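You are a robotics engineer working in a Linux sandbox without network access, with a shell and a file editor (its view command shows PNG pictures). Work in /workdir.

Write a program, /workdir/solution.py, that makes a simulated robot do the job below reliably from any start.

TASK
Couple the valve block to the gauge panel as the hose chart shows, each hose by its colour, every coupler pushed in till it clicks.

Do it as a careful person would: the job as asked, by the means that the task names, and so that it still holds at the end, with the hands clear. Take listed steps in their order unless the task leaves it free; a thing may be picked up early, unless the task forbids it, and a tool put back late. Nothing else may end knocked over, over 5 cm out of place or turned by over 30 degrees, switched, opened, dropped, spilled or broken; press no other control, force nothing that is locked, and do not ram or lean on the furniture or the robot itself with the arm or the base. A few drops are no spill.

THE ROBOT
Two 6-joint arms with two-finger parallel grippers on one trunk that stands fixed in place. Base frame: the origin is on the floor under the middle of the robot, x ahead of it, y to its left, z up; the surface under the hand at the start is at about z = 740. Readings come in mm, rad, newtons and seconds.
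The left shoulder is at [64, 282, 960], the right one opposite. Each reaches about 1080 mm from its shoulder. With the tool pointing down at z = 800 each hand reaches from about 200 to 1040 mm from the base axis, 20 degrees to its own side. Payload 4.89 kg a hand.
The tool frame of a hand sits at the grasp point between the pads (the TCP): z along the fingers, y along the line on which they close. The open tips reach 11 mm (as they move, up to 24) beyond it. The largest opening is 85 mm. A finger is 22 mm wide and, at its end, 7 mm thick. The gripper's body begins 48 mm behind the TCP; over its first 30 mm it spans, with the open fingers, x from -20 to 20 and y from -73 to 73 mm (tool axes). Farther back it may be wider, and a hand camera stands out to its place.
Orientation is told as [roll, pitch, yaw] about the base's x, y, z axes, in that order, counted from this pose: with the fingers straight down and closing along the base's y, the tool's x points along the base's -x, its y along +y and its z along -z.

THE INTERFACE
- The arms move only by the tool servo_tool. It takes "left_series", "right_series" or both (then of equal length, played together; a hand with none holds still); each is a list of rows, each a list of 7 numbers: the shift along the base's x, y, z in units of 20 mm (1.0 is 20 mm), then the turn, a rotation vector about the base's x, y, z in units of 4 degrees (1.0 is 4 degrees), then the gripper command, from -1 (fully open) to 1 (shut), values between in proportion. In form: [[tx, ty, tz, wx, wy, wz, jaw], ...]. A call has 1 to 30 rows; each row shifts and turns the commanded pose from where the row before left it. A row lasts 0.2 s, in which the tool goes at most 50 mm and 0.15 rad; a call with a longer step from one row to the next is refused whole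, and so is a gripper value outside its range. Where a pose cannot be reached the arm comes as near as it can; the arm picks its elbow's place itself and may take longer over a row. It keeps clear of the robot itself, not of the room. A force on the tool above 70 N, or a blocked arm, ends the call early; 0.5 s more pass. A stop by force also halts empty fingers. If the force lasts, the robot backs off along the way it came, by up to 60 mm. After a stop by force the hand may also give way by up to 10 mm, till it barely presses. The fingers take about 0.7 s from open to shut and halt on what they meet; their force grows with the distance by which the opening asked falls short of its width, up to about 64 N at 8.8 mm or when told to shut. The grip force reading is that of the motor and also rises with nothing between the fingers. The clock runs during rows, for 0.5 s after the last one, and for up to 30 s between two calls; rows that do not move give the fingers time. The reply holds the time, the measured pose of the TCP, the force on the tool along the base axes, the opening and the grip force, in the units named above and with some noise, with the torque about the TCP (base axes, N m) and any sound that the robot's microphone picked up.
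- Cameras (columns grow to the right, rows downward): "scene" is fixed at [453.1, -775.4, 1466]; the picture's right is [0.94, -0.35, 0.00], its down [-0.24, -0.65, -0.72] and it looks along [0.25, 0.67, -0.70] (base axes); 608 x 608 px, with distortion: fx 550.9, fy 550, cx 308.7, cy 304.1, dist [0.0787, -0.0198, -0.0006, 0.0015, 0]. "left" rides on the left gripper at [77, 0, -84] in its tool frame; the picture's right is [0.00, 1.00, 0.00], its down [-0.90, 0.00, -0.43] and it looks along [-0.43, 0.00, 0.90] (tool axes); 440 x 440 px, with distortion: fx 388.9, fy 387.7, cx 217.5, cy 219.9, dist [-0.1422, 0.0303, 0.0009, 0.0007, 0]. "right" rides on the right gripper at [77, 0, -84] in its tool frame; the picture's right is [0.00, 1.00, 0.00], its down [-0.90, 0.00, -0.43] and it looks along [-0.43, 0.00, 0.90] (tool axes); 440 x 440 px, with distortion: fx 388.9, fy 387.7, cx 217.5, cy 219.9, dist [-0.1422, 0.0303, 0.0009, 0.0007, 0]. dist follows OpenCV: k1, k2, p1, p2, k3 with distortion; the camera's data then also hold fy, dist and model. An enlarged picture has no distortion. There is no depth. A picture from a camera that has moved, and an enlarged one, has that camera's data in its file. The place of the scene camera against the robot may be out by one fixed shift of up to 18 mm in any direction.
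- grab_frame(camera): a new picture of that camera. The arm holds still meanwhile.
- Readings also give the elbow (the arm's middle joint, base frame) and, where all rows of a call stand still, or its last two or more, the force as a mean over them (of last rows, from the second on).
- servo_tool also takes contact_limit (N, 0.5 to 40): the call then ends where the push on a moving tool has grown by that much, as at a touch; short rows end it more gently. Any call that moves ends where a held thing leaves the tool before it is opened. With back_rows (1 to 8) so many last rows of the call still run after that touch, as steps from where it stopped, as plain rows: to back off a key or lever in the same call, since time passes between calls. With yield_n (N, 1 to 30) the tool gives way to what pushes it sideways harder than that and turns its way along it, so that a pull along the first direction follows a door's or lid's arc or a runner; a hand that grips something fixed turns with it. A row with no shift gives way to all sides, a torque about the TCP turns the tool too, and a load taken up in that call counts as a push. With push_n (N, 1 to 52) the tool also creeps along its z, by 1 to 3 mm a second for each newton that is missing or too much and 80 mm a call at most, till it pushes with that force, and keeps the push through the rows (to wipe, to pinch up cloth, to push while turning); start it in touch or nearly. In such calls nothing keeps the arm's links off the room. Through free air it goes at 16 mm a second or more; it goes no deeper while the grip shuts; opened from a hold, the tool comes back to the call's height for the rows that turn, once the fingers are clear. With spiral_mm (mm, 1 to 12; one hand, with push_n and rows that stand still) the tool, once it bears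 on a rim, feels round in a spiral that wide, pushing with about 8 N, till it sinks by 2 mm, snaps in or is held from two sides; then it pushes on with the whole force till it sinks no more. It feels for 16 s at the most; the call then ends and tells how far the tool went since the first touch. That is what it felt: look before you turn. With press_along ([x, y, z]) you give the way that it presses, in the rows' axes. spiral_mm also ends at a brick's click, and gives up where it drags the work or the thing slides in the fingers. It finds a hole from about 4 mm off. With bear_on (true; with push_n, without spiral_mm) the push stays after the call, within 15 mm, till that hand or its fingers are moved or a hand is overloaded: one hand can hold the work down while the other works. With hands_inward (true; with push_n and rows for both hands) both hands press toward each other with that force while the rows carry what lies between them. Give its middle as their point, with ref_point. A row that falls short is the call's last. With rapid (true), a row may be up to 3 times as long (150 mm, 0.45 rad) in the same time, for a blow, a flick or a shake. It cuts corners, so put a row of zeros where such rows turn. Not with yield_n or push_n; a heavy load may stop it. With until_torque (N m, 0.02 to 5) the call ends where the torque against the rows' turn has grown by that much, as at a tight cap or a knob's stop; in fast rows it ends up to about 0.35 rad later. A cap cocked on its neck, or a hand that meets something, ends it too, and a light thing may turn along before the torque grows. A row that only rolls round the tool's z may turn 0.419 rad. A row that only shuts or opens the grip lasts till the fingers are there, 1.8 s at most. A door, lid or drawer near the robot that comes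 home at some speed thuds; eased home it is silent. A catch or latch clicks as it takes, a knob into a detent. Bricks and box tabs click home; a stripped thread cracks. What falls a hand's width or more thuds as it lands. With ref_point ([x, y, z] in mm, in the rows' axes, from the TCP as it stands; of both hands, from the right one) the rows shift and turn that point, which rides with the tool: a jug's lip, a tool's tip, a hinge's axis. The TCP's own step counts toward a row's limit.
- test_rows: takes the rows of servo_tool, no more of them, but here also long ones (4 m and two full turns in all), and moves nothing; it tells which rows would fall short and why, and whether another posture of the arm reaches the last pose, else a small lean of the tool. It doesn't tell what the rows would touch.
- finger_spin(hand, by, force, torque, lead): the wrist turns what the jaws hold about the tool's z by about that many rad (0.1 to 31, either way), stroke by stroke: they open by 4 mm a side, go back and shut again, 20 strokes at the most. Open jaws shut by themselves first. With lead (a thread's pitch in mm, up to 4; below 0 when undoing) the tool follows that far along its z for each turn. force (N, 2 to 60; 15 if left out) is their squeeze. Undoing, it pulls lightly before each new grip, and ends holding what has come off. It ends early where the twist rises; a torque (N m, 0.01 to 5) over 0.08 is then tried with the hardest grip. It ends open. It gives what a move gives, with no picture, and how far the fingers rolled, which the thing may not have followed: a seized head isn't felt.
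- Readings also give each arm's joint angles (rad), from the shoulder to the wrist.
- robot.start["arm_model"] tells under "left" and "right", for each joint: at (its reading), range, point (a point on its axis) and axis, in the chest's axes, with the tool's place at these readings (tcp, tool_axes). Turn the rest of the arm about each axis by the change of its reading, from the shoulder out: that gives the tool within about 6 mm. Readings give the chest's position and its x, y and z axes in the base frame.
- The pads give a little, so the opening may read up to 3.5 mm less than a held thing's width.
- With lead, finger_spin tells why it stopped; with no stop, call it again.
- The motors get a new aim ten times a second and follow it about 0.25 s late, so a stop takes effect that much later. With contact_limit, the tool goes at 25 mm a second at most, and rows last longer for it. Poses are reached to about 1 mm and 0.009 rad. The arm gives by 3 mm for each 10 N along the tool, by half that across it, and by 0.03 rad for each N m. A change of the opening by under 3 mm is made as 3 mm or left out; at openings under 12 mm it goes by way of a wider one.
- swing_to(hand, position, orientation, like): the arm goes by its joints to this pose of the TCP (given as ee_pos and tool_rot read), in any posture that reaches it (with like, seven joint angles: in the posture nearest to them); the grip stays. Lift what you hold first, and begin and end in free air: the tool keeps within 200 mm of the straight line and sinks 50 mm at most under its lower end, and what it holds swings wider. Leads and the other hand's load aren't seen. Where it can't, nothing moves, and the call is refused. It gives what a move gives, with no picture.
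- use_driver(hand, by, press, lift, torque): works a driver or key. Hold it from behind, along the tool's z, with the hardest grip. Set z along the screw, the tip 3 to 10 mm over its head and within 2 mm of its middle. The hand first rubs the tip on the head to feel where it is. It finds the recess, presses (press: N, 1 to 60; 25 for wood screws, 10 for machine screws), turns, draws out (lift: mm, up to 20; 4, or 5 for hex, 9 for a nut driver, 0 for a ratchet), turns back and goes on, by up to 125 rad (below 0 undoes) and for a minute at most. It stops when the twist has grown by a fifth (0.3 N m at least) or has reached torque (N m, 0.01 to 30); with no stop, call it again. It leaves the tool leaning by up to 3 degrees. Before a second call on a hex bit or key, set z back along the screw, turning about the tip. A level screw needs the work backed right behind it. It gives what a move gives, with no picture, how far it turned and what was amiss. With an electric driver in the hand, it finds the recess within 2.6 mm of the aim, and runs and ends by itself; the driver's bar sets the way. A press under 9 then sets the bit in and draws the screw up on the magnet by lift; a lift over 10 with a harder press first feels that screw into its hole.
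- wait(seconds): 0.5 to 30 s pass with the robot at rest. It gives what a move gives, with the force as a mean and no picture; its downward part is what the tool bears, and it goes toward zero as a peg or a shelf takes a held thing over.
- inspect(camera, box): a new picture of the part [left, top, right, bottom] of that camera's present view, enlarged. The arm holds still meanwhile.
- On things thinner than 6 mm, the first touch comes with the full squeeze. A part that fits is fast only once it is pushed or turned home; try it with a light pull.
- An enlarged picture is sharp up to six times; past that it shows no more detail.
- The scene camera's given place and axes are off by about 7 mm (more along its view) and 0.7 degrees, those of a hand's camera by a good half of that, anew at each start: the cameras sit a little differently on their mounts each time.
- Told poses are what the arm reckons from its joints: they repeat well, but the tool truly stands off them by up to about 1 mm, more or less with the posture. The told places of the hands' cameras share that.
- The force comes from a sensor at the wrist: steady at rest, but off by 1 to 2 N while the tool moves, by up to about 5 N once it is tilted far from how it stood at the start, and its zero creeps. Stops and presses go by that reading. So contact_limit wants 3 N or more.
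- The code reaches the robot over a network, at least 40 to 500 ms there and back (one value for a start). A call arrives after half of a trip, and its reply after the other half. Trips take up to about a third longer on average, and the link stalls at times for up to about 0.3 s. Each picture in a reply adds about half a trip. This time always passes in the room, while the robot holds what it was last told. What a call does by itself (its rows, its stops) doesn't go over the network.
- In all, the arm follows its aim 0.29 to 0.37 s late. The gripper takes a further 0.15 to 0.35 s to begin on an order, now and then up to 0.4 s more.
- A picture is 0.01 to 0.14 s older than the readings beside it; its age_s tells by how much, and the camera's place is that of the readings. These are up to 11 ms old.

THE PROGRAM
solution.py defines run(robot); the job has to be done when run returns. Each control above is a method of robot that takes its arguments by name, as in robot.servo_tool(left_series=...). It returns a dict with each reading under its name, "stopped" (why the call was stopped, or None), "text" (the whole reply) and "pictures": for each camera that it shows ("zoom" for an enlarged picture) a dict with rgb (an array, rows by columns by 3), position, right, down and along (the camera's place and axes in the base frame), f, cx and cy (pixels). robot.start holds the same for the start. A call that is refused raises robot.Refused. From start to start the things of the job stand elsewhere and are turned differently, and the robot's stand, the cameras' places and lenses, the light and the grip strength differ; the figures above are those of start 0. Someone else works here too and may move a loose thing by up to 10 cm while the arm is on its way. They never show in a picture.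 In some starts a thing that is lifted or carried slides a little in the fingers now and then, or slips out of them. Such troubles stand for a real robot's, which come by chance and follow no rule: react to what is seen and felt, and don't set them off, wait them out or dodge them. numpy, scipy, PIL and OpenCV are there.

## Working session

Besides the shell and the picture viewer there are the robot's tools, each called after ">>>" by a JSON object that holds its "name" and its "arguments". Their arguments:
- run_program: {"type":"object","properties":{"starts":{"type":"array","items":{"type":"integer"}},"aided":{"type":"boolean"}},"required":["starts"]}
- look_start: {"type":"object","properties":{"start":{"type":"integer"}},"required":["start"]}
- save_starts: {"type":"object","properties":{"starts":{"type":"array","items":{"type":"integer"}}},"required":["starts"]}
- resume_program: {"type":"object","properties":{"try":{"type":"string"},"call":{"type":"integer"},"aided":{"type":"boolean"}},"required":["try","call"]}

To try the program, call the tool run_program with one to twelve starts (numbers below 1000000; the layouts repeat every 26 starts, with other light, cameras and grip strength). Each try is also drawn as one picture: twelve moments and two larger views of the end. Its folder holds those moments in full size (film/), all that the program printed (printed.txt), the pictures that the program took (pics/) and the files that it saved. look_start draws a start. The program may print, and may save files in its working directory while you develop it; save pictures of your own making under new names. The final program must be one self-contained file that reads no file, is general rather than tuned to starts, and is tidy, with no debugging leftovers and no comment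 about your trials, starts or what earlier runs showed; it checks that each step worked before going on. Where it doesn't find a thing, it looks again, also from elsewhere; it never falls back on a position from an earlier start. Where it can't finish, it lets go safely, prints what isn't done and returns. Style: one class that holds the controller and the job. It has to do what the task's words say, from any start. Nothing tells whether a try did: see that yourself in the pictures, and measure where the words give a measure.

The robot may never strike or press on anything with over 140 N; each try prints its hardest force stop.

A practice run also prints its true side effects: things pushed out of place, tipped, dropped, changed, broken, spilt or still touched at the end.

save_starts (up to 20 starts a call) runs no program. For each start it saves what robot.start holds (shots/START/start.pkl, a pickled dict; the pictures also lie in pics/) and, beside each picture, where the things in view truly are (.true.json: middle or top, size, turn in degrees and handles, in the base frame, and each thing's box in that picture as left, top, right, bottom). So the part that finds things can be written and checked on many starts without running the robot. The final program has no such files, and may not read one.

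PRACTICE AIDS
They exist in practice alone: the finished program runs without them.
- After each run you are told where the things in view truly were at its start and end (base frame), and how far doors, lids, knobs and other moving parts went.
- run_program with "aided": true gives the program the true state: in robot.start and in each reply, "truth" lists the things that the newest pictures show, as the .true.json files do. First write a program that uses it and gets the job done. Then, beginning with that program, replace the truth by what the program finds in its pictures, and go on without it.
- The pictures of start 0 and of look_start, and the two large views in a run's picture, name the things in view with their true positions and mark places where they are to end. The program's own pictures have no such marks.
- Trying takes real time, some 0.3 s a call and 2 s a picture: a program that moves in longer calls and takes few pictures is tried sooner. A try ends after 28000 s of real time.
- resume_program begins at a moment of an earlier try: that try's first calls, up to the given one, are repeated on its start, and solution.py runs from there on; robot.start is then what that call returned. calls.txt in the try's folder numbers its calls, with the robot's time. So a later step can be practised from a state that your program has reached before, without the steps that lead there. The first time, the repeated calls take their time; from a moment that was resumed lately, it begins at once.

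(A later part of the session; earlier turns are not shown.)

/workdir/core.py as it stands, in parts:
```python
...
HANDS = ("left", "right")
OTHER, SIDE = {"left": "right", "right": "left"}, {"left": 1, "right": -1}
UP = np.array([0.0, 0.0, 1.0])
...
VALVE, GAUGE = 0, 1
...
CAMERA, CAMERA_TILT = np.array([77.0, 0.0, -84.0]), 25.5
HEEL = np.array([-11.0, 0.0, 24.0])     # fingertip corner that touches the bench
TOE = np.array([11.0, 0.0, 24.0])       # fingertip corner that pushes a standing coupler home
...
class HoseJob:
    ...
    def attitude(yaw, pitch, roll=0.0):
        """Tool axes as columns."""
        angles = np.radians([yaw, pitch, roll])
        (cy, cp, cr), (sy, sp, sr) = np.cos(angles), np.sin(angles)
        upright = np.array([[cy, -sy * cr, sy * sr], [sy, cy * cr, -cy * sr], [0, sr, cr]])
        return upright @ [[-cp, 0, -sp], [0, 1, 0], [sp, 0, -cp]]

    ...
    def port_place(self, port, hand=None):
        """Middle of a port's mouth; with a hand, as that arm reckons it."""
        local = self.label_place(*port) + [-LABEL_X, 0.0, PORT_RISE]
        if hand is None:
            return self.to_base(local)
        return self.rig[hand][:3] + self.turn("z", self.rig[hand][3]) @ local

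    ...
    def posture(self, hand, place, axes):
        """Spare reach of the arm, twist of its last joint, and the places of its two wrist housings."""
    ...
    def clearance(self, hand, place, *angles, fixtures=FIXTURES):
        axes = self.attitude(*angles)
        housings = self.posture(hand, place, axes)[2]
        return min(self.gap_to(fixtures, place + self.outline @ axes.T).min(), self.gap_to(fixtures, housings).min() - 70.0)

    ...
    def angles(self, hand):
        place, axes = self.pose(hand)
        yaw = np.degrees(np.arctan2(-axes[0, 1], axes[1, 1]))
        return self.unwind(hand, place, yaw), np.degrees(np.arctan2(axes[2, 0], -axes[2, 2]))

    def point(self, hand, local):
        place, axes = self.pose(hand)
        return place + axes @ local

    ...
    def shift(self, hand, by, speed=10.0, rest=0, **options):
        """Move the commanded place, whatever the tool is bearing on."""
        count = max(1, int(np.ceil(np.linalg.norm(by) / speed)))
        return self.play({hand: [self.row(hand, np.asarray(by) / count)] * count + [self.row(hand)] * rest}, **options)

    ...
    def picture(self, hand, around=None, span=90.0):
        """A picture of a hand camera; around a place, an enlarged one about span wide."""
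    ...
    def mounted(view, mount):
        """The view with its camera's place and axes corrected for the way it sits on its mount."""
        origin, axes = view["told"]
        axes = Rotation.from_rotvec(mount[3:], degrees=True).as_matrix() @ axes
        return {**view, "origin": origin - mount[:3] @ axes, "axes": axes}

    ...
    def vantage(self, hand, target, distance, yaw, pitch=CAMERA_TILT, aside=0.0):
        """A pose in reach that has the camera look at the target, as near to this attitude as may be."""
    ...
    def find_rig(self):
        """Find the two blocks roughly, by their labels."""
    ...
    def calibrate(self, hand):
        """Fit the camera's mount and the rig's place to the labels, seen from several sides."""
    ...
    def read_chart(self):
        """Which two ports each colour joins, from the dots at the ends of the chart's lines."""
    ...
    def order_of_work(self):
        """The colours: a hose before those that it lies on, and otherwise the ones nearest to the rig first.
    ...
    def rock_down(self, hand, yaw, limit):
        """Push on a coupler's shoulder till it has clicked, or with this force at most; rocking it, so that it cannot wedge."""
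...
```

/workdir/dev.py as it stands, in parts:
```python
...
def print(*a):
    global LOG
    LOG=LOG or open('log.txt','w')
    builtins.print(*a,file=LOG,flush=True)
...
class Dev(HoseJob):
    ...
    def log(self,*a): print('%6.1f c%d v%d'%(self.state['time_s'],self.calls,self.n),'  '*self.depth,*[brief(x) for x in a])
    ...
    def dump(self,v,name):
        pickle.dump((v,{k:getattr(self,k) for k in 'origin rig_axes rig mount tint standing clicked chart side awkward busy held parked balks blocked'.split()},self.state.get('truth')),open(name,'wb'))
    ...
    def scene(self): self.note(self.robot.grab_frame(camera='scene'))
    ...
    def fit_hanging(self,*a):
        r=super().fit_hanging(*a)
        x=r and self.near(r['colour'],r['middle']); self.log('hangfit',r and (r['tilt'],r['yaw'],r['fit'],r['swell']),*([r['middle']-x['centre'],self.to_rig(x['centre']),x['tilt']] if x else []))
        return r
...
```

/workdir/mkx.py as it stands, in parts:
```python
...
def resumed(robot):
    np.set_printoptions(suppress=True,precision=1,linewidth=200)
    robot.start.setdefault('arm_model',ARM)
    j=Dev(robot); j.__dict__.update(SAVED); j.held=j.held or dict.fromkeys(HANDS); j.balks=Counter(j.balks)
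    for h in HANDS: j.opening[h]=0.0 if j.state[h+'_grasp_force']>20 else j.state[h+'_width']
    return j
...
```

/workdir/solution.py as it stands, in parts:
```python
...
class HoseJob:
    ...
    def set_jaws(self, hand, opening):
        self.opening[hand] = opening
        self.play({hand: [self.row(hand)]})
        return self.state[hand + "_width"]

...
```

View /workdir/v/a.png

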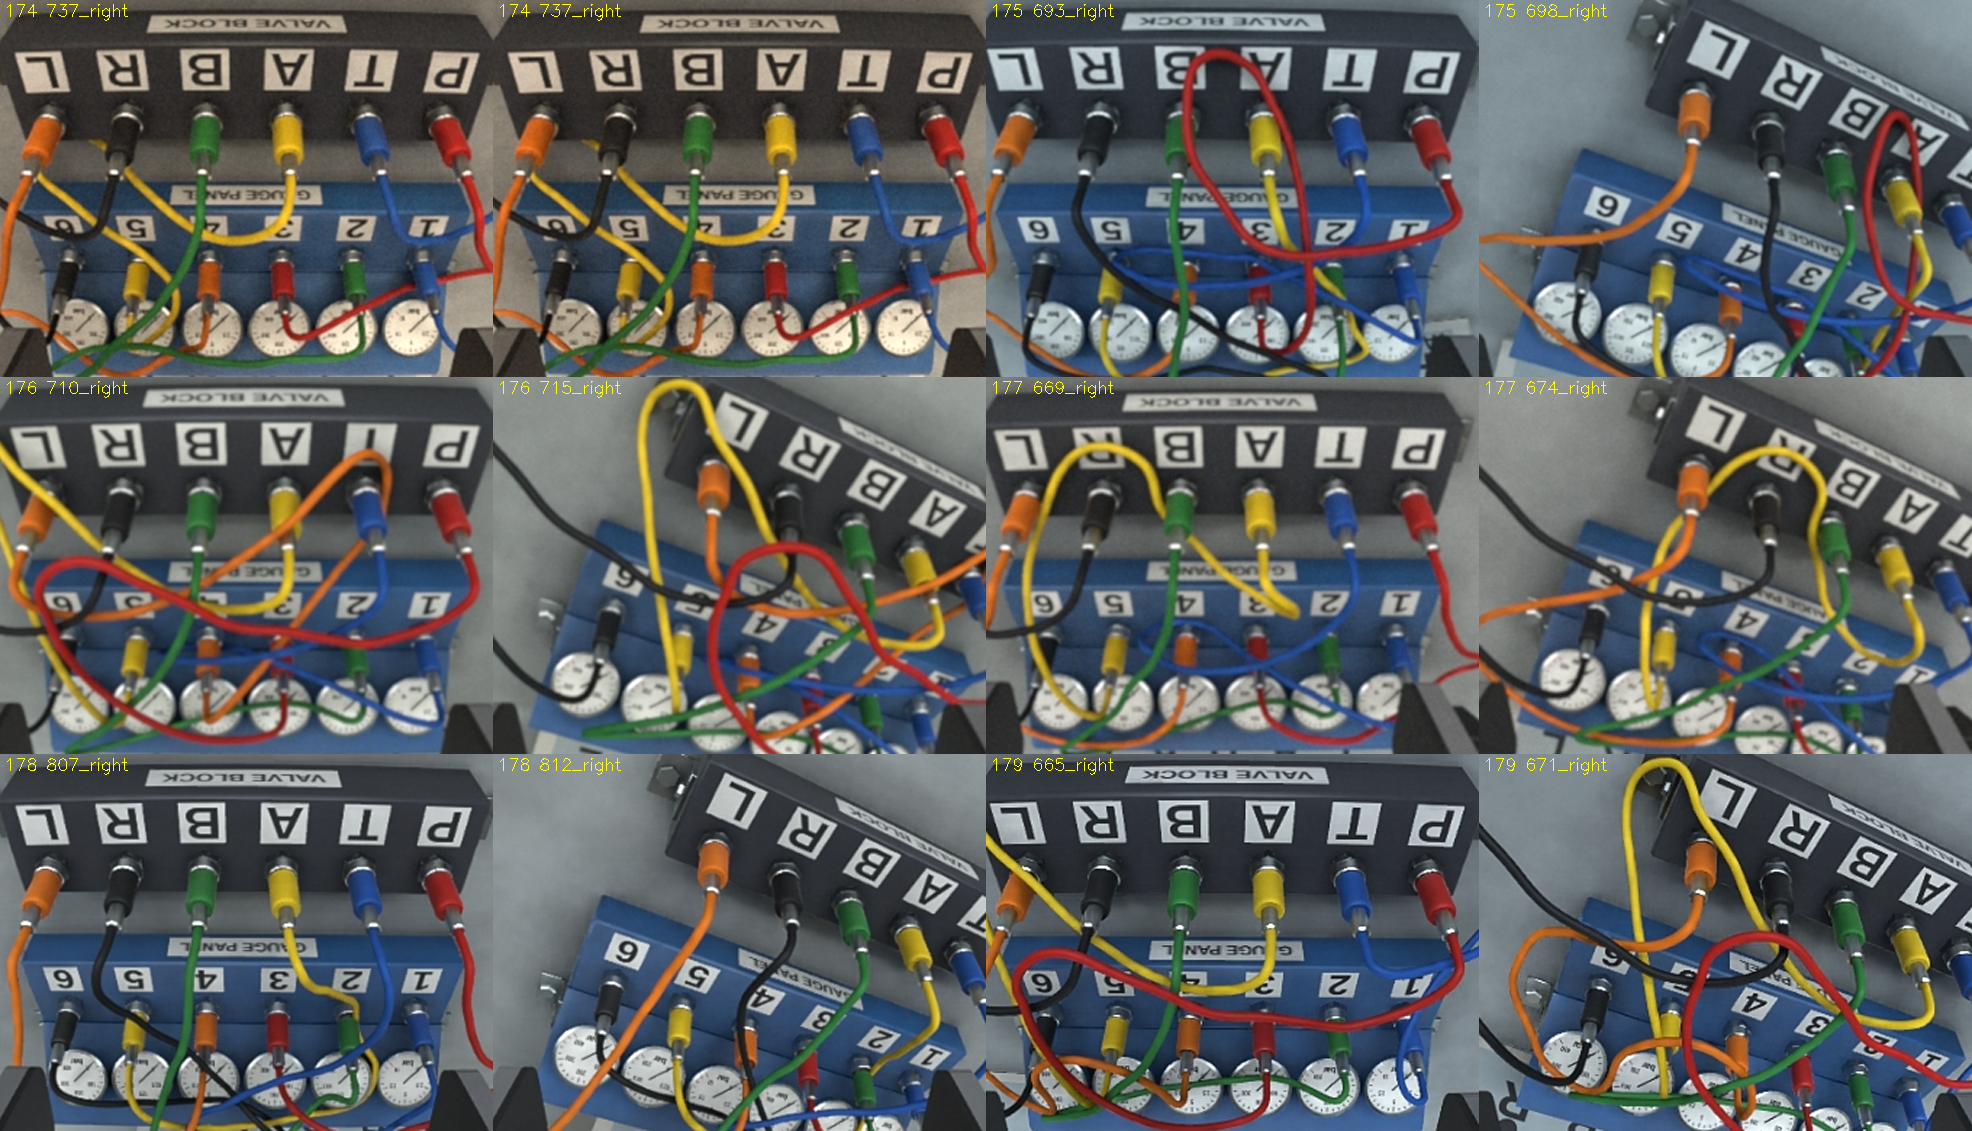

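View /workdir/v/b.png

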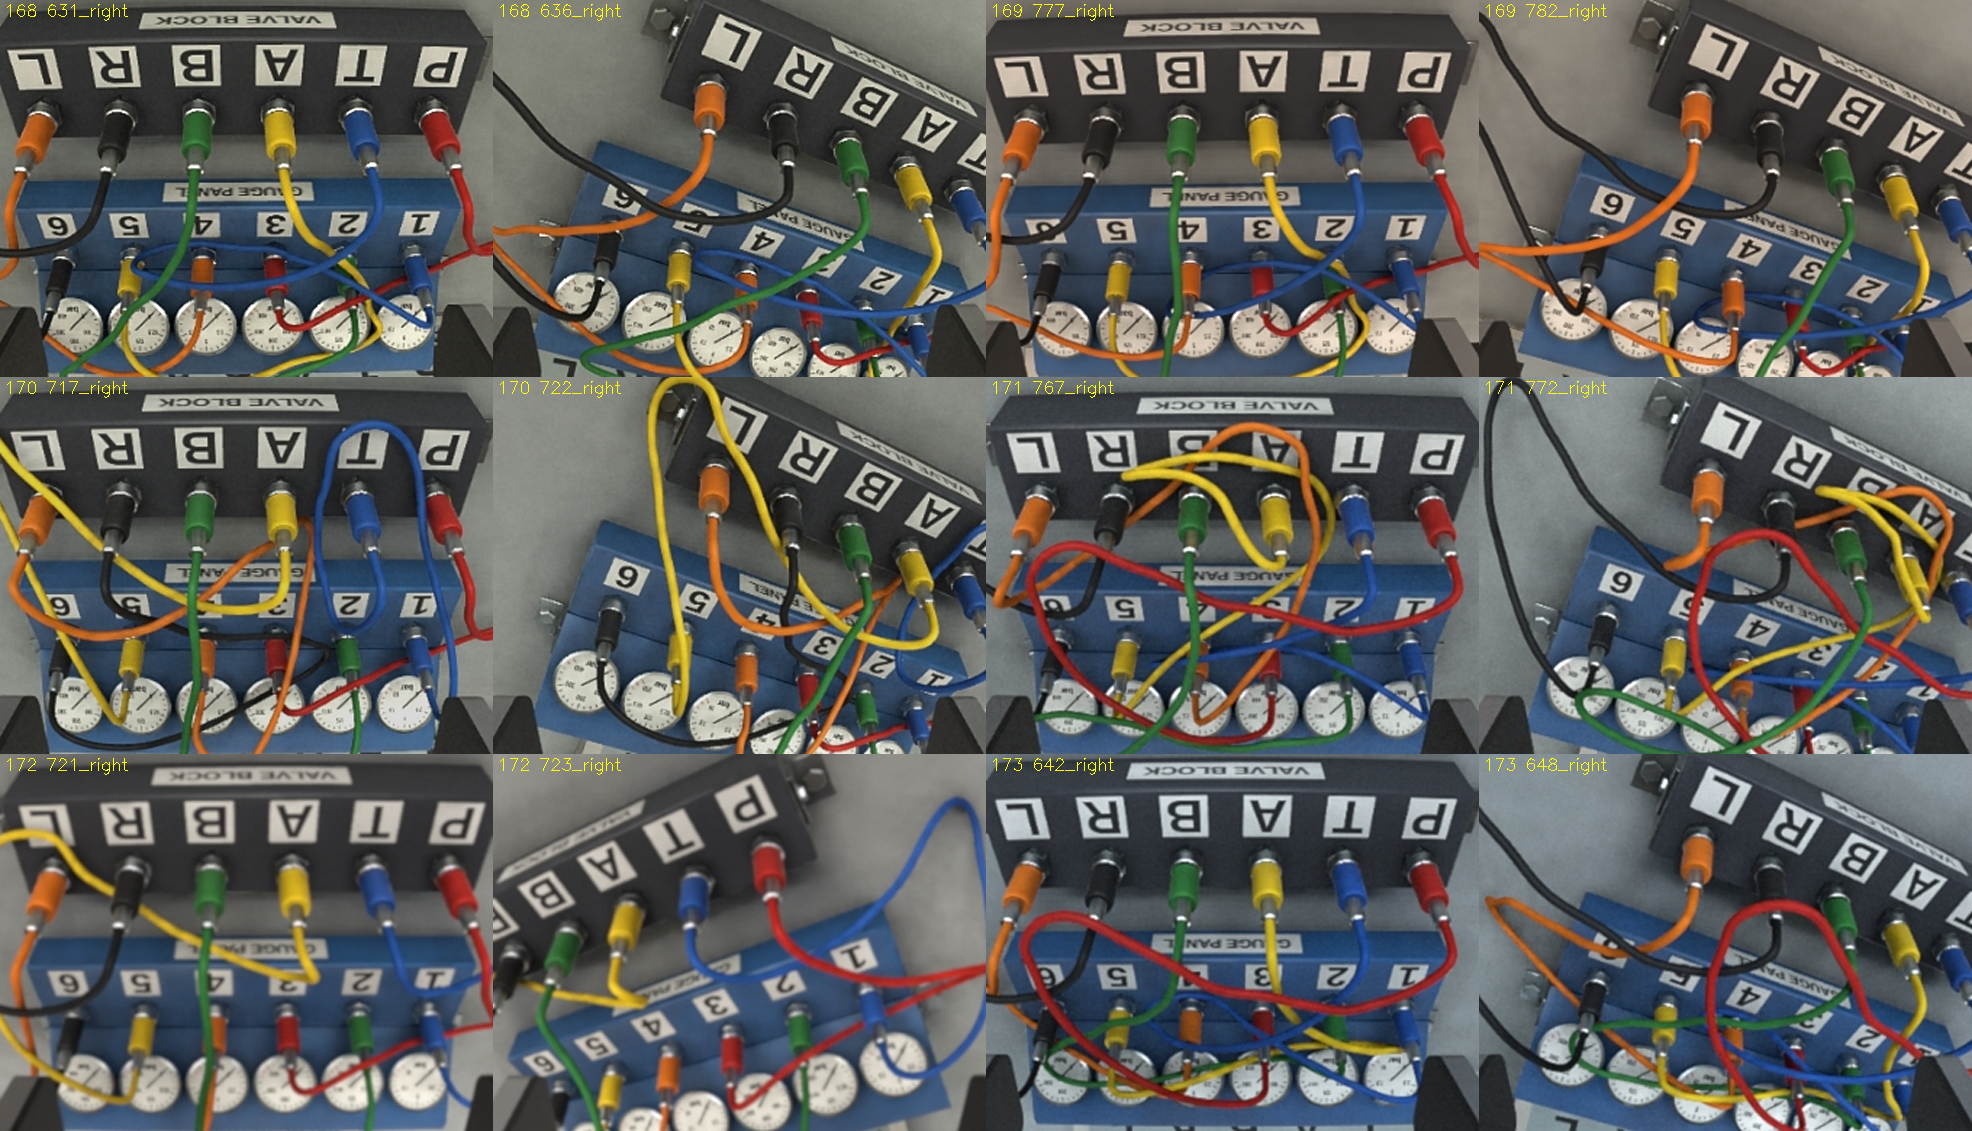

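```bash
cd /workdir && d=runs/034_start178; python - <<'EOF'
import cv2, numpy as np
d='runs/034_start178/pics/'
ims=[]
for f,(x,y) in (('807_right',(290,255)),('809_right',(290,255)),('812_right',(305,295))):
    im=cv2.imread(d+f+'.png')
    c=im[y-50:y+50,x-50:x+50]
    ims.append(cv2.resize(c,None,fx=5,fy=5,interpolation=cv2.INTER_CUBIC))
top=np.hstack(ims)
b=[cv2.resize(cv2.imread(d+f+'.png'),(500,500)) for f in ('809_right','545_left','579_left')]
cv2.imwrite('v/a.png',np.vstack([top,np.hstack(b)]))
EOF
sed -n 425,570p $d/calls.txt | awk '{printf "%s:%s:%s ", $1,$2,substr($4,1,4)}'; grep -n "home" ed*.py | head
```

```text
ed5.py:227:rep('''                home = swing >= 2 and push > 30.0 and self.point(hand, TOE)[2] < seated + 1.2
ed5.py:228:                if self.heard_click() or home:
ed6.py:87:        self.press_home(hand, port, axis + (NOSE + SLEEVE) * UP, yaw, held["lean"])
ed6.py:89:method('press_home','''
ed6.py:90:    def press_home(self, hand, port, shoulder, yaw, lean):
ed6.py:91:        """Take a standing coupler by its ferrule and push it home; one that does not click is drawn out again."""
ed6.py:104:        home = self.point(hand, TOE)[2] < self.port_place(port, hand)[2] + SLEEVE + 2.0
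ed6.py:107:        if self.heard_click() or (home and 7.5 < self.state[hand + "_width"] < 13.5):
ed6.py:134:        """Come back to a coupler that stands in its port, and push it home."""
ed6.py:136:        self.press_home(hand, port, self.port_place(port, hand) + (SLEEVE - 0.7) * UP, yaw, lean)
```

View /workdir/v/a.png

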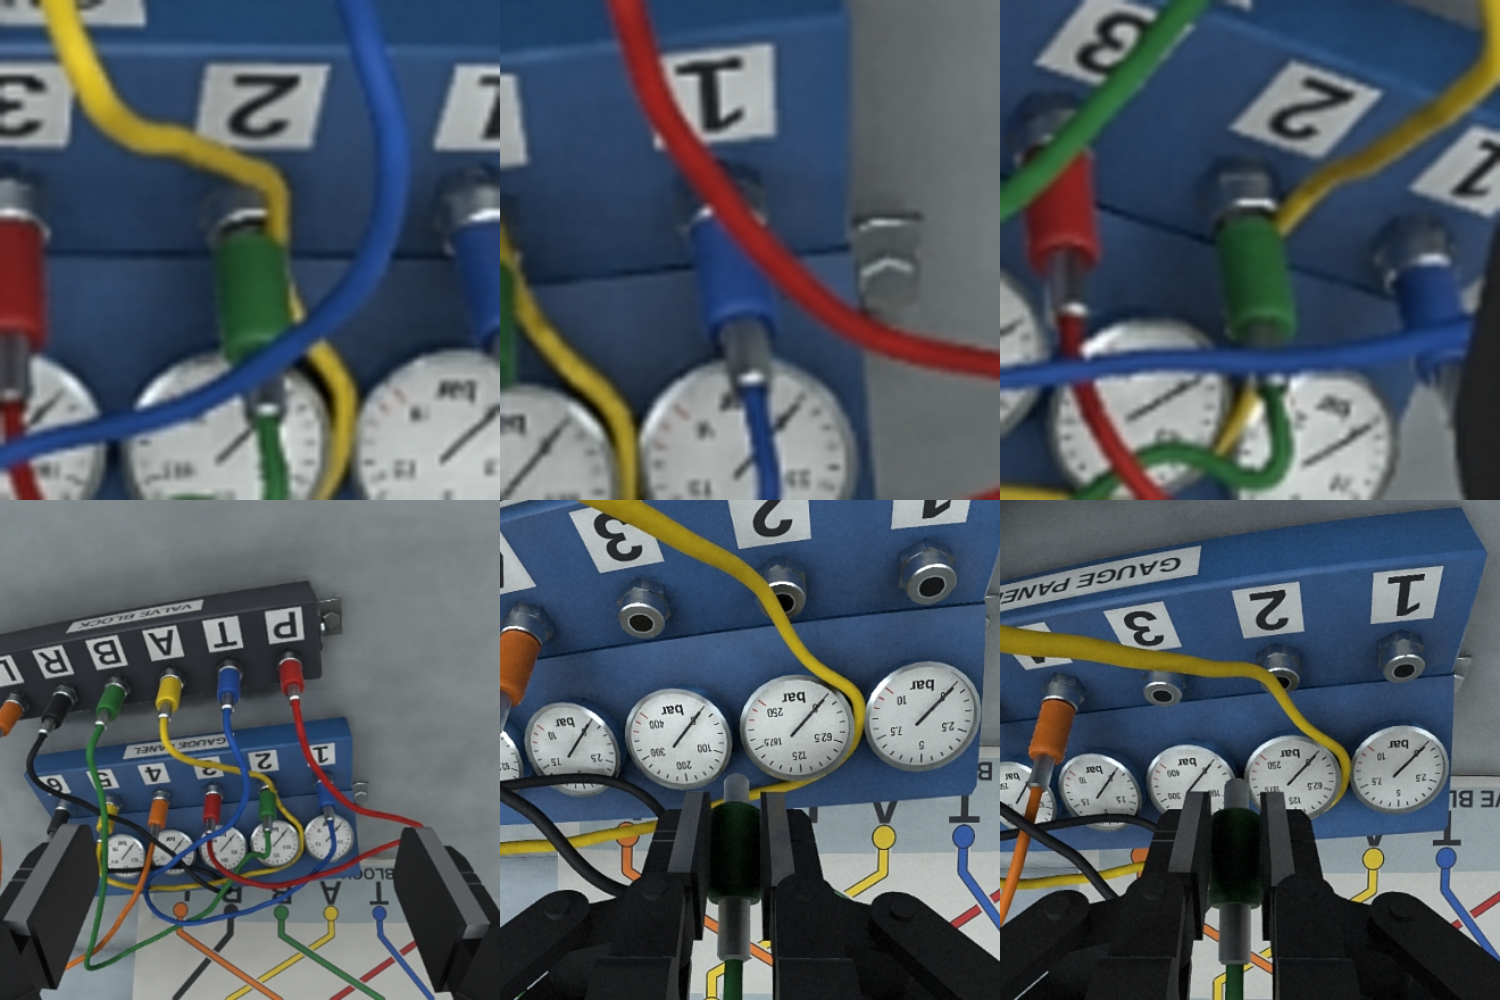

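```bash
cd /workdir && cat runs/034_start178/pics/007_right.json; echo; cat fake.py | head -30; ls exp*.py; cat > recon.py <<'EOF'
# usage: recon.py rundir -> rebuilds calibration from the saved pictures, writes rundir/recon.pkl
import sys,glob,os,json,pickle,cv2,numpy as np
from core import *
d=sys.argv[1].rstrip('/')
n=int(d.split('start')[1])
st=pickle.load(open('/workdir/shots/%d/start.pkl'%(n%26),'rb'))
class R: start=st; Refused=RuntimeError
files=sorted([f for f in glob.glob(d+'/pics/*.png') if 'zoom' not in f and '000_' not in f],key=lambda f:int(os.path.basename(f).split('_')[0]))
def load(j,f):
    shot=json.load(open(f[:-4]+'.json')); hand='left' if 'left' in f else 'right'
    shot={**shot,**shot.get('camera',{})} if isinstance(shot.get('camera'),dict) else shot
    ax=np.array([shot["right"], shot["down"], shot["along"]]); pos=np.array(shot['position'],float)
    t=np.radians(CAMERA_TILT); C=np.array([[0,1,0],[-np.cos(t),0,-np.sin(t)],[-np.sin(t),0,np.cos(t)]])
    tool=ax.T@C
    view={"hand":hand,"rgb":cv2.imread(f)[...,::-1].astype(np.float32),"tool":(pos-tool@CAMERA,tool),"opening":85.0,"lens":np.array(shot.get("dist",np.zeros(5)),float),
      "K":np.array([[shot["f"],0,shot["cx"]],[0,shot.get("fy",shot["f"]),shot["cy"]],[0,0,1.0]]),"told":(pos,ax)}
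    return j.mounted(view,j.mount[hand])
class J(HoseJob):
    k=0
    def look(self,hand,target,distance,yaw,pitch=CAMERA_TILT,aside=0.0):
        if self.vantage(hand,target,distance,yaw,pitch,aside) is None: return None
        f=files[self.k]; self.k+=1; assert hand in f,(hand,f)
        return load(self,f)
def build():
    j=J(R); j.find_rig()
    for h in ('right','left'): j.calibrate(h)
    j.read_chart(); return j
if __name__=='__main__':
    j=build(); order=j.order_of_work(); print(j.rig,j.mount,j.chart,order,j.side)
    pickle.dump((None,{k:getattr(j,k) for k in 'origin rig_axes rig mount tint standing clicked chart side awkward busy held parked balks blocked'.split()},None),open(d+'/recon.pkl','wb'))
    port=(GAUGE,1); j.standing={p:c for c in ('orange','yellow','black') for p in j.chart[c]}; j.standing[(VALVE,3)]='green'
    for hand in HANDS:
      mouth=j.port_place(port,hand)
      for yaw in SIDE[hand]*np.array([-80.,-45,-10.]):
        for pitch in (-10.,-25.,-40.):
            place=mouth+5*UP-j.attitude(yaw,pitch)@(HEEL+TOE)/2
            print(hand,yaw,pitch,np.round(j.posture(hand,place+100*UP,j.attitude(yaw,pitch))[:2]),round(j.clearance(hand,place,yaw,pitch),1))
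EOF
python recon.py runs/034_start178
```

```text
{"position": [700.2, 5.3, 1080.9], "right": [-0.5555, 0.8315, 0.0029], "down": [0.7813, 0.5207, 0.3441], "along": [0.2847, 0.1934, -0.9389], "f": 388.9, "cx": 217.5, "cy": 219.9, "fy": 387.7, "dist": [-0.1422, 0.0303, 0.0009, 0.0007, 0], "model": "radial", "age_s": 0.025}
import pickle, numpy as np, sys
sys.path.insert(0,'/workdir')
import core
np.set_printoptions(suppress=True,precision=2,linewidth=200)
class R: pass
def job(start=0):
    r=R(); r.start=pickle.load(open(f'/workdir/shots/{start}/start.pkl','rb')); j=core.HoseJob(r); return j
def load(j,f):
    v,s,t=pickle.load(open(f,'rb')); v['rgb']=v['rgb'].astype(np.float32); j.__dict__.update(s); v['truth']=t; return v
exp.pyTraceback (most recent call last):
  File "/workdir/recon.py", line 29, in <module>
    j=build(); order=j.order_of_work(); print(j.rig,j.mount,j.chart,order,j.side)
  File "/workdir/recon.py", line 27, in build
    j.read_chart(); return j
    ~~~~~~~~~~~~^^
  File "/workdir/core.py", line 621, in read_chart
    view = self.look(HANDS[y < 0] if y else self.busy, self.to_base([400.0, y, 130.0]), distance, 0.0, pitch)
  File "/workdir/recon.py", line 22, in look
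    f=files[self.k]; self.k+=1; assert hand in f,(hand,f)
                                       ^^^^^^^^^
AssertionError: ('right', 'runs/034_start178/pics/041_left.png')
```

```bash
cd /workdir && sed -i 's/f=files\[self.k\]; self.k+=1; assert/self.busy=hand; f=files[self.k]; self.k+=1; assert/' recon.py && python recon.py runs/034_start178; cat exp.py
```

```text
{'right': array([7.47852747e+02, 6.96211081e+01, 7.39438787e+02, 2.26066125e-02]), 'left': array([7.47724525e+02, 6.87741096e+01, 7.41794769e+02, 3.66971449e-01])} {'left': array([-2.26186219, -2.04846405,  1.93089622,  0.29794528, -0.18940176,
        0.28888852]), 'right': array([ 0.68664919,  1.10979241,  2.45920309,  0.21598963, -0.28877705,
        0.47478061])} {'red': ((1, 2), (0, 0)), 'orange': ((1, 3), (0, 5)), 'yellow': ((1, 4), (0, 2)), 'green': ((1, 1), (0, 3)), 'blue': ((1, 0), (0, 1)), 'black': ((1, 5), (0, 4))} ['yellow', 'black', 'orange', 'green', 'blue', 'red'] {'red': -1, 'orange': -1, 'yellow': 1, 'green': -1, 'blue': 1, 'black': 1}
left -80.0 -10.0 [56. 74.] 5.3
left -80.0 -25.0 [87. 77.] 2.5
left -80.0 -40.0 [114.  80.] 0.9
left -45.0 -10.0 [77. 37.] 5.3
left -45.0 -25.0 [138.  38.] 2.4
left -45.0 -40.0 [189.  36.] -0.1
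left -10.0 -10.0 [82.  1.] 5.3
left -10.0 -25.0 [149.   1.] 2.4
left -10.0 -40.0 [203.   1.] -0.1
right 80.0 -10.0 [-65. -55.] 3.1
right 80.0 -25.0 [-18. -56.] 1.3
right 80.0 -40.0 [ 22. -55.] 1.5
right 45.0 -10.0 [-52. -19.] 2.9
right 45.0 -25.0 [ 14. -19.] 0.1
right 45.0 -40.0 [ 67. -17.] -2.5
right 10.0 -10.0 [-55.  18.] 2.9
right 10.0 -25.0 [ 5. 17.] 0.1
right 10.0 -40.0 [51. 16.] -2.5
def run(robot):
    j=resumed(robot); colour=j.held['left']['colour']
    f=j.play
    def play(series,**o):
        r=f(series,**o)
        if j.held['left'] and j.held['right'] and not j.paired(): j.log('pf',j.to_rig(j.pose('left')[0]),j.force('left'),j.to_rig(j.pose('right')[0]),j.force('right')); j.scene()
        return r
    j.play=play
    try:
        j.connect(colour,8); j.park('left'); j.park('right')
    except Exception: print(traceback.format_exc())
    j.scene(); j.log('END')
```

```bash
cd /workdir && cp core.py solution_final_v6b.py && sed -i "s/r\['tilt'\],r\['yaw'\],r\['fit'\],r\['swell'\]/r['tilt'],r['yaw']/" dev.py && cat > exp.py <<'EOF'
def setup(robot):
    j=resumed(robot)
    j.standing={p:c for c in ('orange','yellow','black') for p in j.chart[c]}; j.standing[(VALVE,3)]='green'
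    j.clicked=set(j.standing); j.busy='left'; j.parked=set()
    return j
def green(j):
    j.picture('left'); j.scene()
    j.log('truth',*[np.array(x['centre']) for x in j.state.get('truth') or [] if x['name']=='green coupler'])
def run(robot):
    j=setup(robot); port=(GAUGE,1); hand='left'
    try:
        j.standing[port]='green'; yaw,pitch=j.angles(hand); j.log('angles',yaw,pitch,j.state['left_width'],j.point(hand,TOE)-j.port_place(port,hand))
        j.verbose=(TOE,j.port_place(port,hand))
        green(j)
        j.rock_down(hand,yaw,52.0); green(j)
        for k in range(8): j.shift(hand,-1.0*UP,rest=2)
        for k in range(14): j.shift(hand,1.0*UP,rest=2)
        green(j)
        j.log('pull')
        for k in range(8): j.shift(hand,1.5*UP,rest=2)
        green(j)
    except Exception: print(traceback.format_exc())
    j.log('END')
EOF
python mkx.py runs/034_start178/recon.pkl exp.py && python -c "import ast;ast.parse(open('solution.py').read())"
```

```text
(no output)
```

>>> {"name": "resume_program", "arguments": {"try": "034_start178", "call": 538, "aided": true}}

```text
start 178: the program ran to its end; ended at 1176 s after 54 calls; force stops 0; side effects: none; picture: runs/035_start178/film.png
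truly, at the start (base frame, mm): red test hose middle [885.0, -201.0, 745.0]; red coupler middle [733.0, -233.0, 748.0], turned -74.0 degrees; red coupler middle [754.0, -281.0, 748.0], turned -67.0 degrees; blue test hose middle [880.0, 534.0, 743.0]; blue coupler middle [729.0, 515.0, 748.0], turned -75.0 degrees; blue coupler middle [739.0, 477.0, 748.0], turned -75.0 degrees; yellow test hose middle [909.0, 298.0, 743.0]; yellow coupler middle [759.0, 321.0, 748.0], turned -96.0 degrees; yellow coupler middle [755.0, 281.0, 748.0], turned -96.0 degrees; green test hose middle [790.0, -310.0, 743.0]; green coupler middle [639.0, -344.0, 748.0], turned -58.0 degrees; green coupler middle [660.0, -377.0, 748.0], turned -54.0 degrees; black test hose middle [728.0, 340.0, 744.0]; black coupler middle [668.0, 291.0, 748.0], turned -128.0 degrees; black coupler middle [644.0, 260.0, 748.0], turned -128.0 degrees; orange test hose middle [857.0, -196.0, 745.0]
truly, at the end (base frame, mm): red test hose middle [824.0, -152.0, 744.0]; red coupler middle [680.0, -200.0, 748.0], turned -65.0 degrees; red coupler middle [688.0, -222.0, 748.0], turned -67.0 degrees; blue test hose middle [880.0, 534.0, 743.0]; blue coupler middle [729.0, 515.0, 748.0], turned -75.0 degrees; blue coupler middle [739.0, 477.0, 748.0], turned -75.0 degrees; yellow test hose middle [884.0, 102.0, 835.0]; yellow coupler middle [886.0, -11.0, 804.0], turned 58.0 degrees; green test hose middle [890.0, 42.0, 881.0]; green coupler middle [886.0, 151.0, 809.0], turned 81.0 degrees; black test hose middle [881.0, 26.0, 851.0]; black coupler middle [886.0, -65.0, 804.0], turned -103.0 degrees; orange test hose middle [885.0, -53.0, 893.0]; orange coupler middle [748.0, -45.0, 812.0], turned -90.0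 degrees; hose chart middle [1153.0, 161.0, 873.0], turned -101.0 degrees
```

```bash
cd /workdir && cp solution_final_v6b.py solution.py && cat runs/035_start178/log.txt | cut -c1-170
```

```text
1107.4 c0 v0  angles -10.0 -33.2 25.6 [-0.6 -0.2 36. ]
1107.4 c2 v1  truth [748.  47. 812.] [887. 151. 809.]
1109.5 c3 v1  . [-1.8  0.3 20.3] [-10.  -33.2] [0.1 0.6 0.4] 25.6
1111.5 c4 v1  . [-2.1  0.3 18.4] [-10.  -33.2] [-0.5  0.6  0.9] 25.6
1113.3 c5 v1  . [-1.8  0.1 16.3] [-10.  -33.2] [-0.4  0.2 -0.2] 25.6
1115.2 c6 v1  . [-1.8 -0.1 13.6] [-10.  -33.2] [0.1 0.6 0.7] 25.6
1117.1 c7 v1  . [-1.2 -0.2 11.1] [-10.  -33.2] [-0.6  0.6  0.7] 25.6
1119.0 c8 v1  . [-1.8 -0.1  8.2] [-10.  -33.1] [0.1 0.  1. ] 25.6
1120.9 c9 v1  . [-1.7  0.3  6. ] [-10.  -33.2] [-0.4  0.9  0.4] 25.6
1122.8 c10 v1  . [-1.7  0.1  3.8] [-10.  -33.2] [-1.   0.8  1. ] 25.6
1124.8 c11 v1  . [-1.6 -0.3  1.6] [-10.  -33.2] [-0.6  0.7  0.3] 25.6
1126.6 c12 v1  . [-1.8 -0.1 -1.2] [-10.  -33.2] [0.3 0.9 1.9] 25.6
1128.5 c13 v1  . [-1.6 -0.  -3.4] [-10.  -33.2] [0.1 0.4 1.2] 25.6
1130.4 c14 v1  . [-2.   0.1 -5.6] [-10.  -33.2] [0.1 1.  0.6] 25.6
1132.3 c15 v1  . [-1.1  0.3 -7.6] [-10.  -33.3] [0.7 1.6 2.1] 25.6
1134.2 c16 v1  . [ -2.7   0.1 -10.3] [-10.  -33.2] [-2.8  0.9  0.8] 25.6
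1136.1 c17 v1  . [ -1.7   0.2 -12.5] [-10.  -33.2] [-0.1  1.1  0.8] 25.6
1137.0 c18 v1  . [ -0.8  -0.1 -12.9] [-10.  -33.1] [-1.9  1.   0.4] 25.6
1137.0 c20 v2  truth [748.  47. 812.] [887. 151. 809.]
1138.5 c21 v2  . [ -0.6  -0.  -13.3] [-10.  -33.2] [-1.1  1.6  1.1] 25.6
1139.8 c22 v2  . [ -0.6  -0.  -14.3] [-10.  -33.2] [-0.4  1.2  1.6] 25.6
1141.1 c23 v2  . [ -0.7   0.1 -15.3] [-10.  -33.2] [-0.4  1.   1.6] 25.6
1142.4 c24 v2  . [ -0.5  -0.4 -15.3] [-10.  -33.2] [-0.8  2.4  3.6] 25.6
1143.7 c25 v2  . [ -0.5  -0.4 -15.3] [-10.  -33.3] [-0.6  1.5  5.2] 25.6
1145.0 c26 v2  . [ -0.5  -0.5 -15.3] [-10.  -33.4] [-0.8  1.6  6.9] 25.6
1146.3 c27 v2  . [ -0.5  -0.5 -15.3] [-10.  -33.4] [-1.1  1.6  8.4] 25.6
1147.5 c28 v2  . [ -0.5  -0.5 -15.3] [-10.  -33.5] [-1.1  1.7 10.2] 25.6
1148.8 c29 v2  . [ -0.5  -0.5 -15.3] [-10.  -33.5] [-1.5  1.7 10.1] 25.6
1150.1 c30 v2  . [ -0.5  -0.5 -15.3] [-10.  -33.4] [-0.7  1.4  8.5] 25.6
1151.4 c31 v2  . [ -0.5  -0.5 -15.3] [-10.  -33.4] [-0.7  1.7  6.8] 25.6
1152.7 c32 v2  . [ -0.5  -0.4 -15.3] [-10.  -33.3] [-0.4  1.4  5.3] 25.6
1154.0 c33 v2  . [ -0.5  -0.4 -15.3] [-10.  -33.3] [0.4 1.4 3.7] 25.6
1155.3 c34 v2  . [ -0.6  -0.3 -15.2] [-10.  -33.2] [-0.7  1.1  1.5] 25.6
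1156.6 c35 v2  . [ -0.6   0.2 -14.2] [-10.  -33.1] [-0.9  1.6  0.4] 25.6
1157.9 c36 v2  . [ -0.9  -0.1 -13.2] [-10.  -33.1] [-0.8  1.2 -0.2] 25.6
1159.2 c37 v2  . [ -0.7  -0.5 -12.4] [-10.  -33.1] [-1.1  1.5 -0.5] 25.6
1160.5 c38 v2  . [ -0.6   0.2 -11. ] [-10.  -33.1] [-0.3  1.3 -1.3] 25.6
1161.8 c39 v2  . [ -0.7   0.2 -10.5] [-10.  -33.1] [-0.4  1.1 -1.1] 25.6
1163.1 c40 v2  . [-0.7  0.2 -9.2] [-10.  -33.1] [-0.5  0.8 -1.9] 25.6
1164.4 c41 v2  . [-0.6 -0.3 -8.7] [-10. -33.] [-1.3  1.2 -1.8] 25.6
1165.7 c42 v2  . [-0.7 -0.1 -7.4] [-10. -33.] [-1.1  1.4 -2.3] 25.6
1165.7 c44 v3  truth [748.  47. 812.] [886. 151. 809.]
1165.7 c44 v3  pull
1167.2 c45 v3  . [-0.4  0.1 -4.9] [-10.  -33.2] [0.3 0.8 0.2] 25.6
1168.5 c46 v3  . [-0.5  0.3 -3.7] [-10.  -33.2] [-0.1 -0.1  0. ] 25.6
1169.8 c47 v3  . [-0.3  0.1 -2. ] [-10.  -33.2] [0.1 0.4 0.5] 25.6
1171.1 c48 v3  . [-0.4  0.1 -1. ] [-10.  -33.2] [0.4 0.6 0.3] 25.6
1172.3 c49 v3  . [-0.2  0.2  1.2] [-10.  -33.2] [-0.1  0.9 -0.2] 25.6
1173.6 c50 v3  . [-0.3  0.1  2.1] [-10.  -33.2] [ 0.   0.5 -0.2] 25.6
1174.9 c51 v3  . [-0.4  0.3  4.3] [-10.  -33.2] [-0.1  0.7  0.4] 25.6
1176.2 c52 v3  . [-0.5  0.2  5.2] [-10.  -33.2] [-0.2  1.   0.3] 25.6
1176.2 c54 v4  truth [748.  47. 812.] [886. 151. 809.]
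1176.2 c54 v4  END
```

```bash
cd /workdir && sed -i "s/j.standing\[port\]='green'; yaw,pitch/j.set_jaws(hand,0.0); j.standing[port]='green'; yaw,pitch/" exp.py && python mkx.py runs/034_start178/recon.pkl exp.py && grep -c "j.set_jaws(hand,0.0)" solution.py
```

```text
1
```

>>> {"name": "resume_program", "arguments": {"try": "034_start178", "call": 538, "aided": true}}

```text
start 178: the program ran to its end; ended at 1174 s after 51 calls; force stops 0; side effects: th green b is still touched; picture: runs/036_start178/film.png
truly, at the start (base frame, mm): red test hose middle [885.0, -201.0, 745.0]; red coupler middle [733.0, -233.0, 748.0], turned -74.0 degrees; red coupler middle [754.0, -281.0, 748.0], turned -67.0 degrees; blue test hose middle [880.0, 534.0, 743.0]; blue coupler middle [729.0, 515.0, 748.0], turned -75.0 degrees; blue coupler middle [739.0, 477.0, 748.0], turned -75.0 degrees; yellow test hose middle [909.0, 298.0, 743.0]; yellow coupler middle [759.0, 321.0, 748.0], turned -96.0 degrees; yellow coupler middle [755.0, 281.0, 748.0], turned -96.0 degrees; green test hose middle [790.0, -310.0, 743.0]; green coupler middle [639.0, -344.0, 748.0], turned -58.0 degrees; green coupler middle [660.0, -377.0, 748.0], turned -54.0 degrees; black test hose middle [728.0, 340.0, 744.0]; black coupler middle [668.0, 291.0, 748.0], turned -128.0 degrees; black coupler middle [644.0, 260.0, 748.0], turned -128.0 degrees; orange test hose middle [857.0, -196.0, 745.0]
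truly, at the end (base frame, mm): red test hose middle [824.0, -152.0, 744.0]; red coupler middle [680.0, -200.0, 748.0], turned -65.0 degrees; red coupler middle [688.0, -222.0, 748.0], turned -67.0 degrees; blue test hose middle [880.0, 534.0, 743.0]; blue coupler middle [729.0, 515.0, 748.0], turned -75.0 degrees; blue coupler middle [739.0, 477.0, 748.0], turned -75.0 degrees; yellow test hose middle [883.0, 105.0, 835.0]; green test hose middle [892.0, 41.0, 878.0]; green coupler middle [887.0, 151.0, 816.0], turned 89.0 degrees; black test hose middle [881.0, 26.0, 851.0]; orange test hose middle [886.0, -55.0, 888.0]; orange coupler middle [748.0, -45.0, 812.0], turned -90.0 degrees; orange coupler middle [886.0, 43.0, 804.0], turned 81.0 degrees; hose chart middle [1153.0, 161.0, 873.0], turned -101.0 degrees
```

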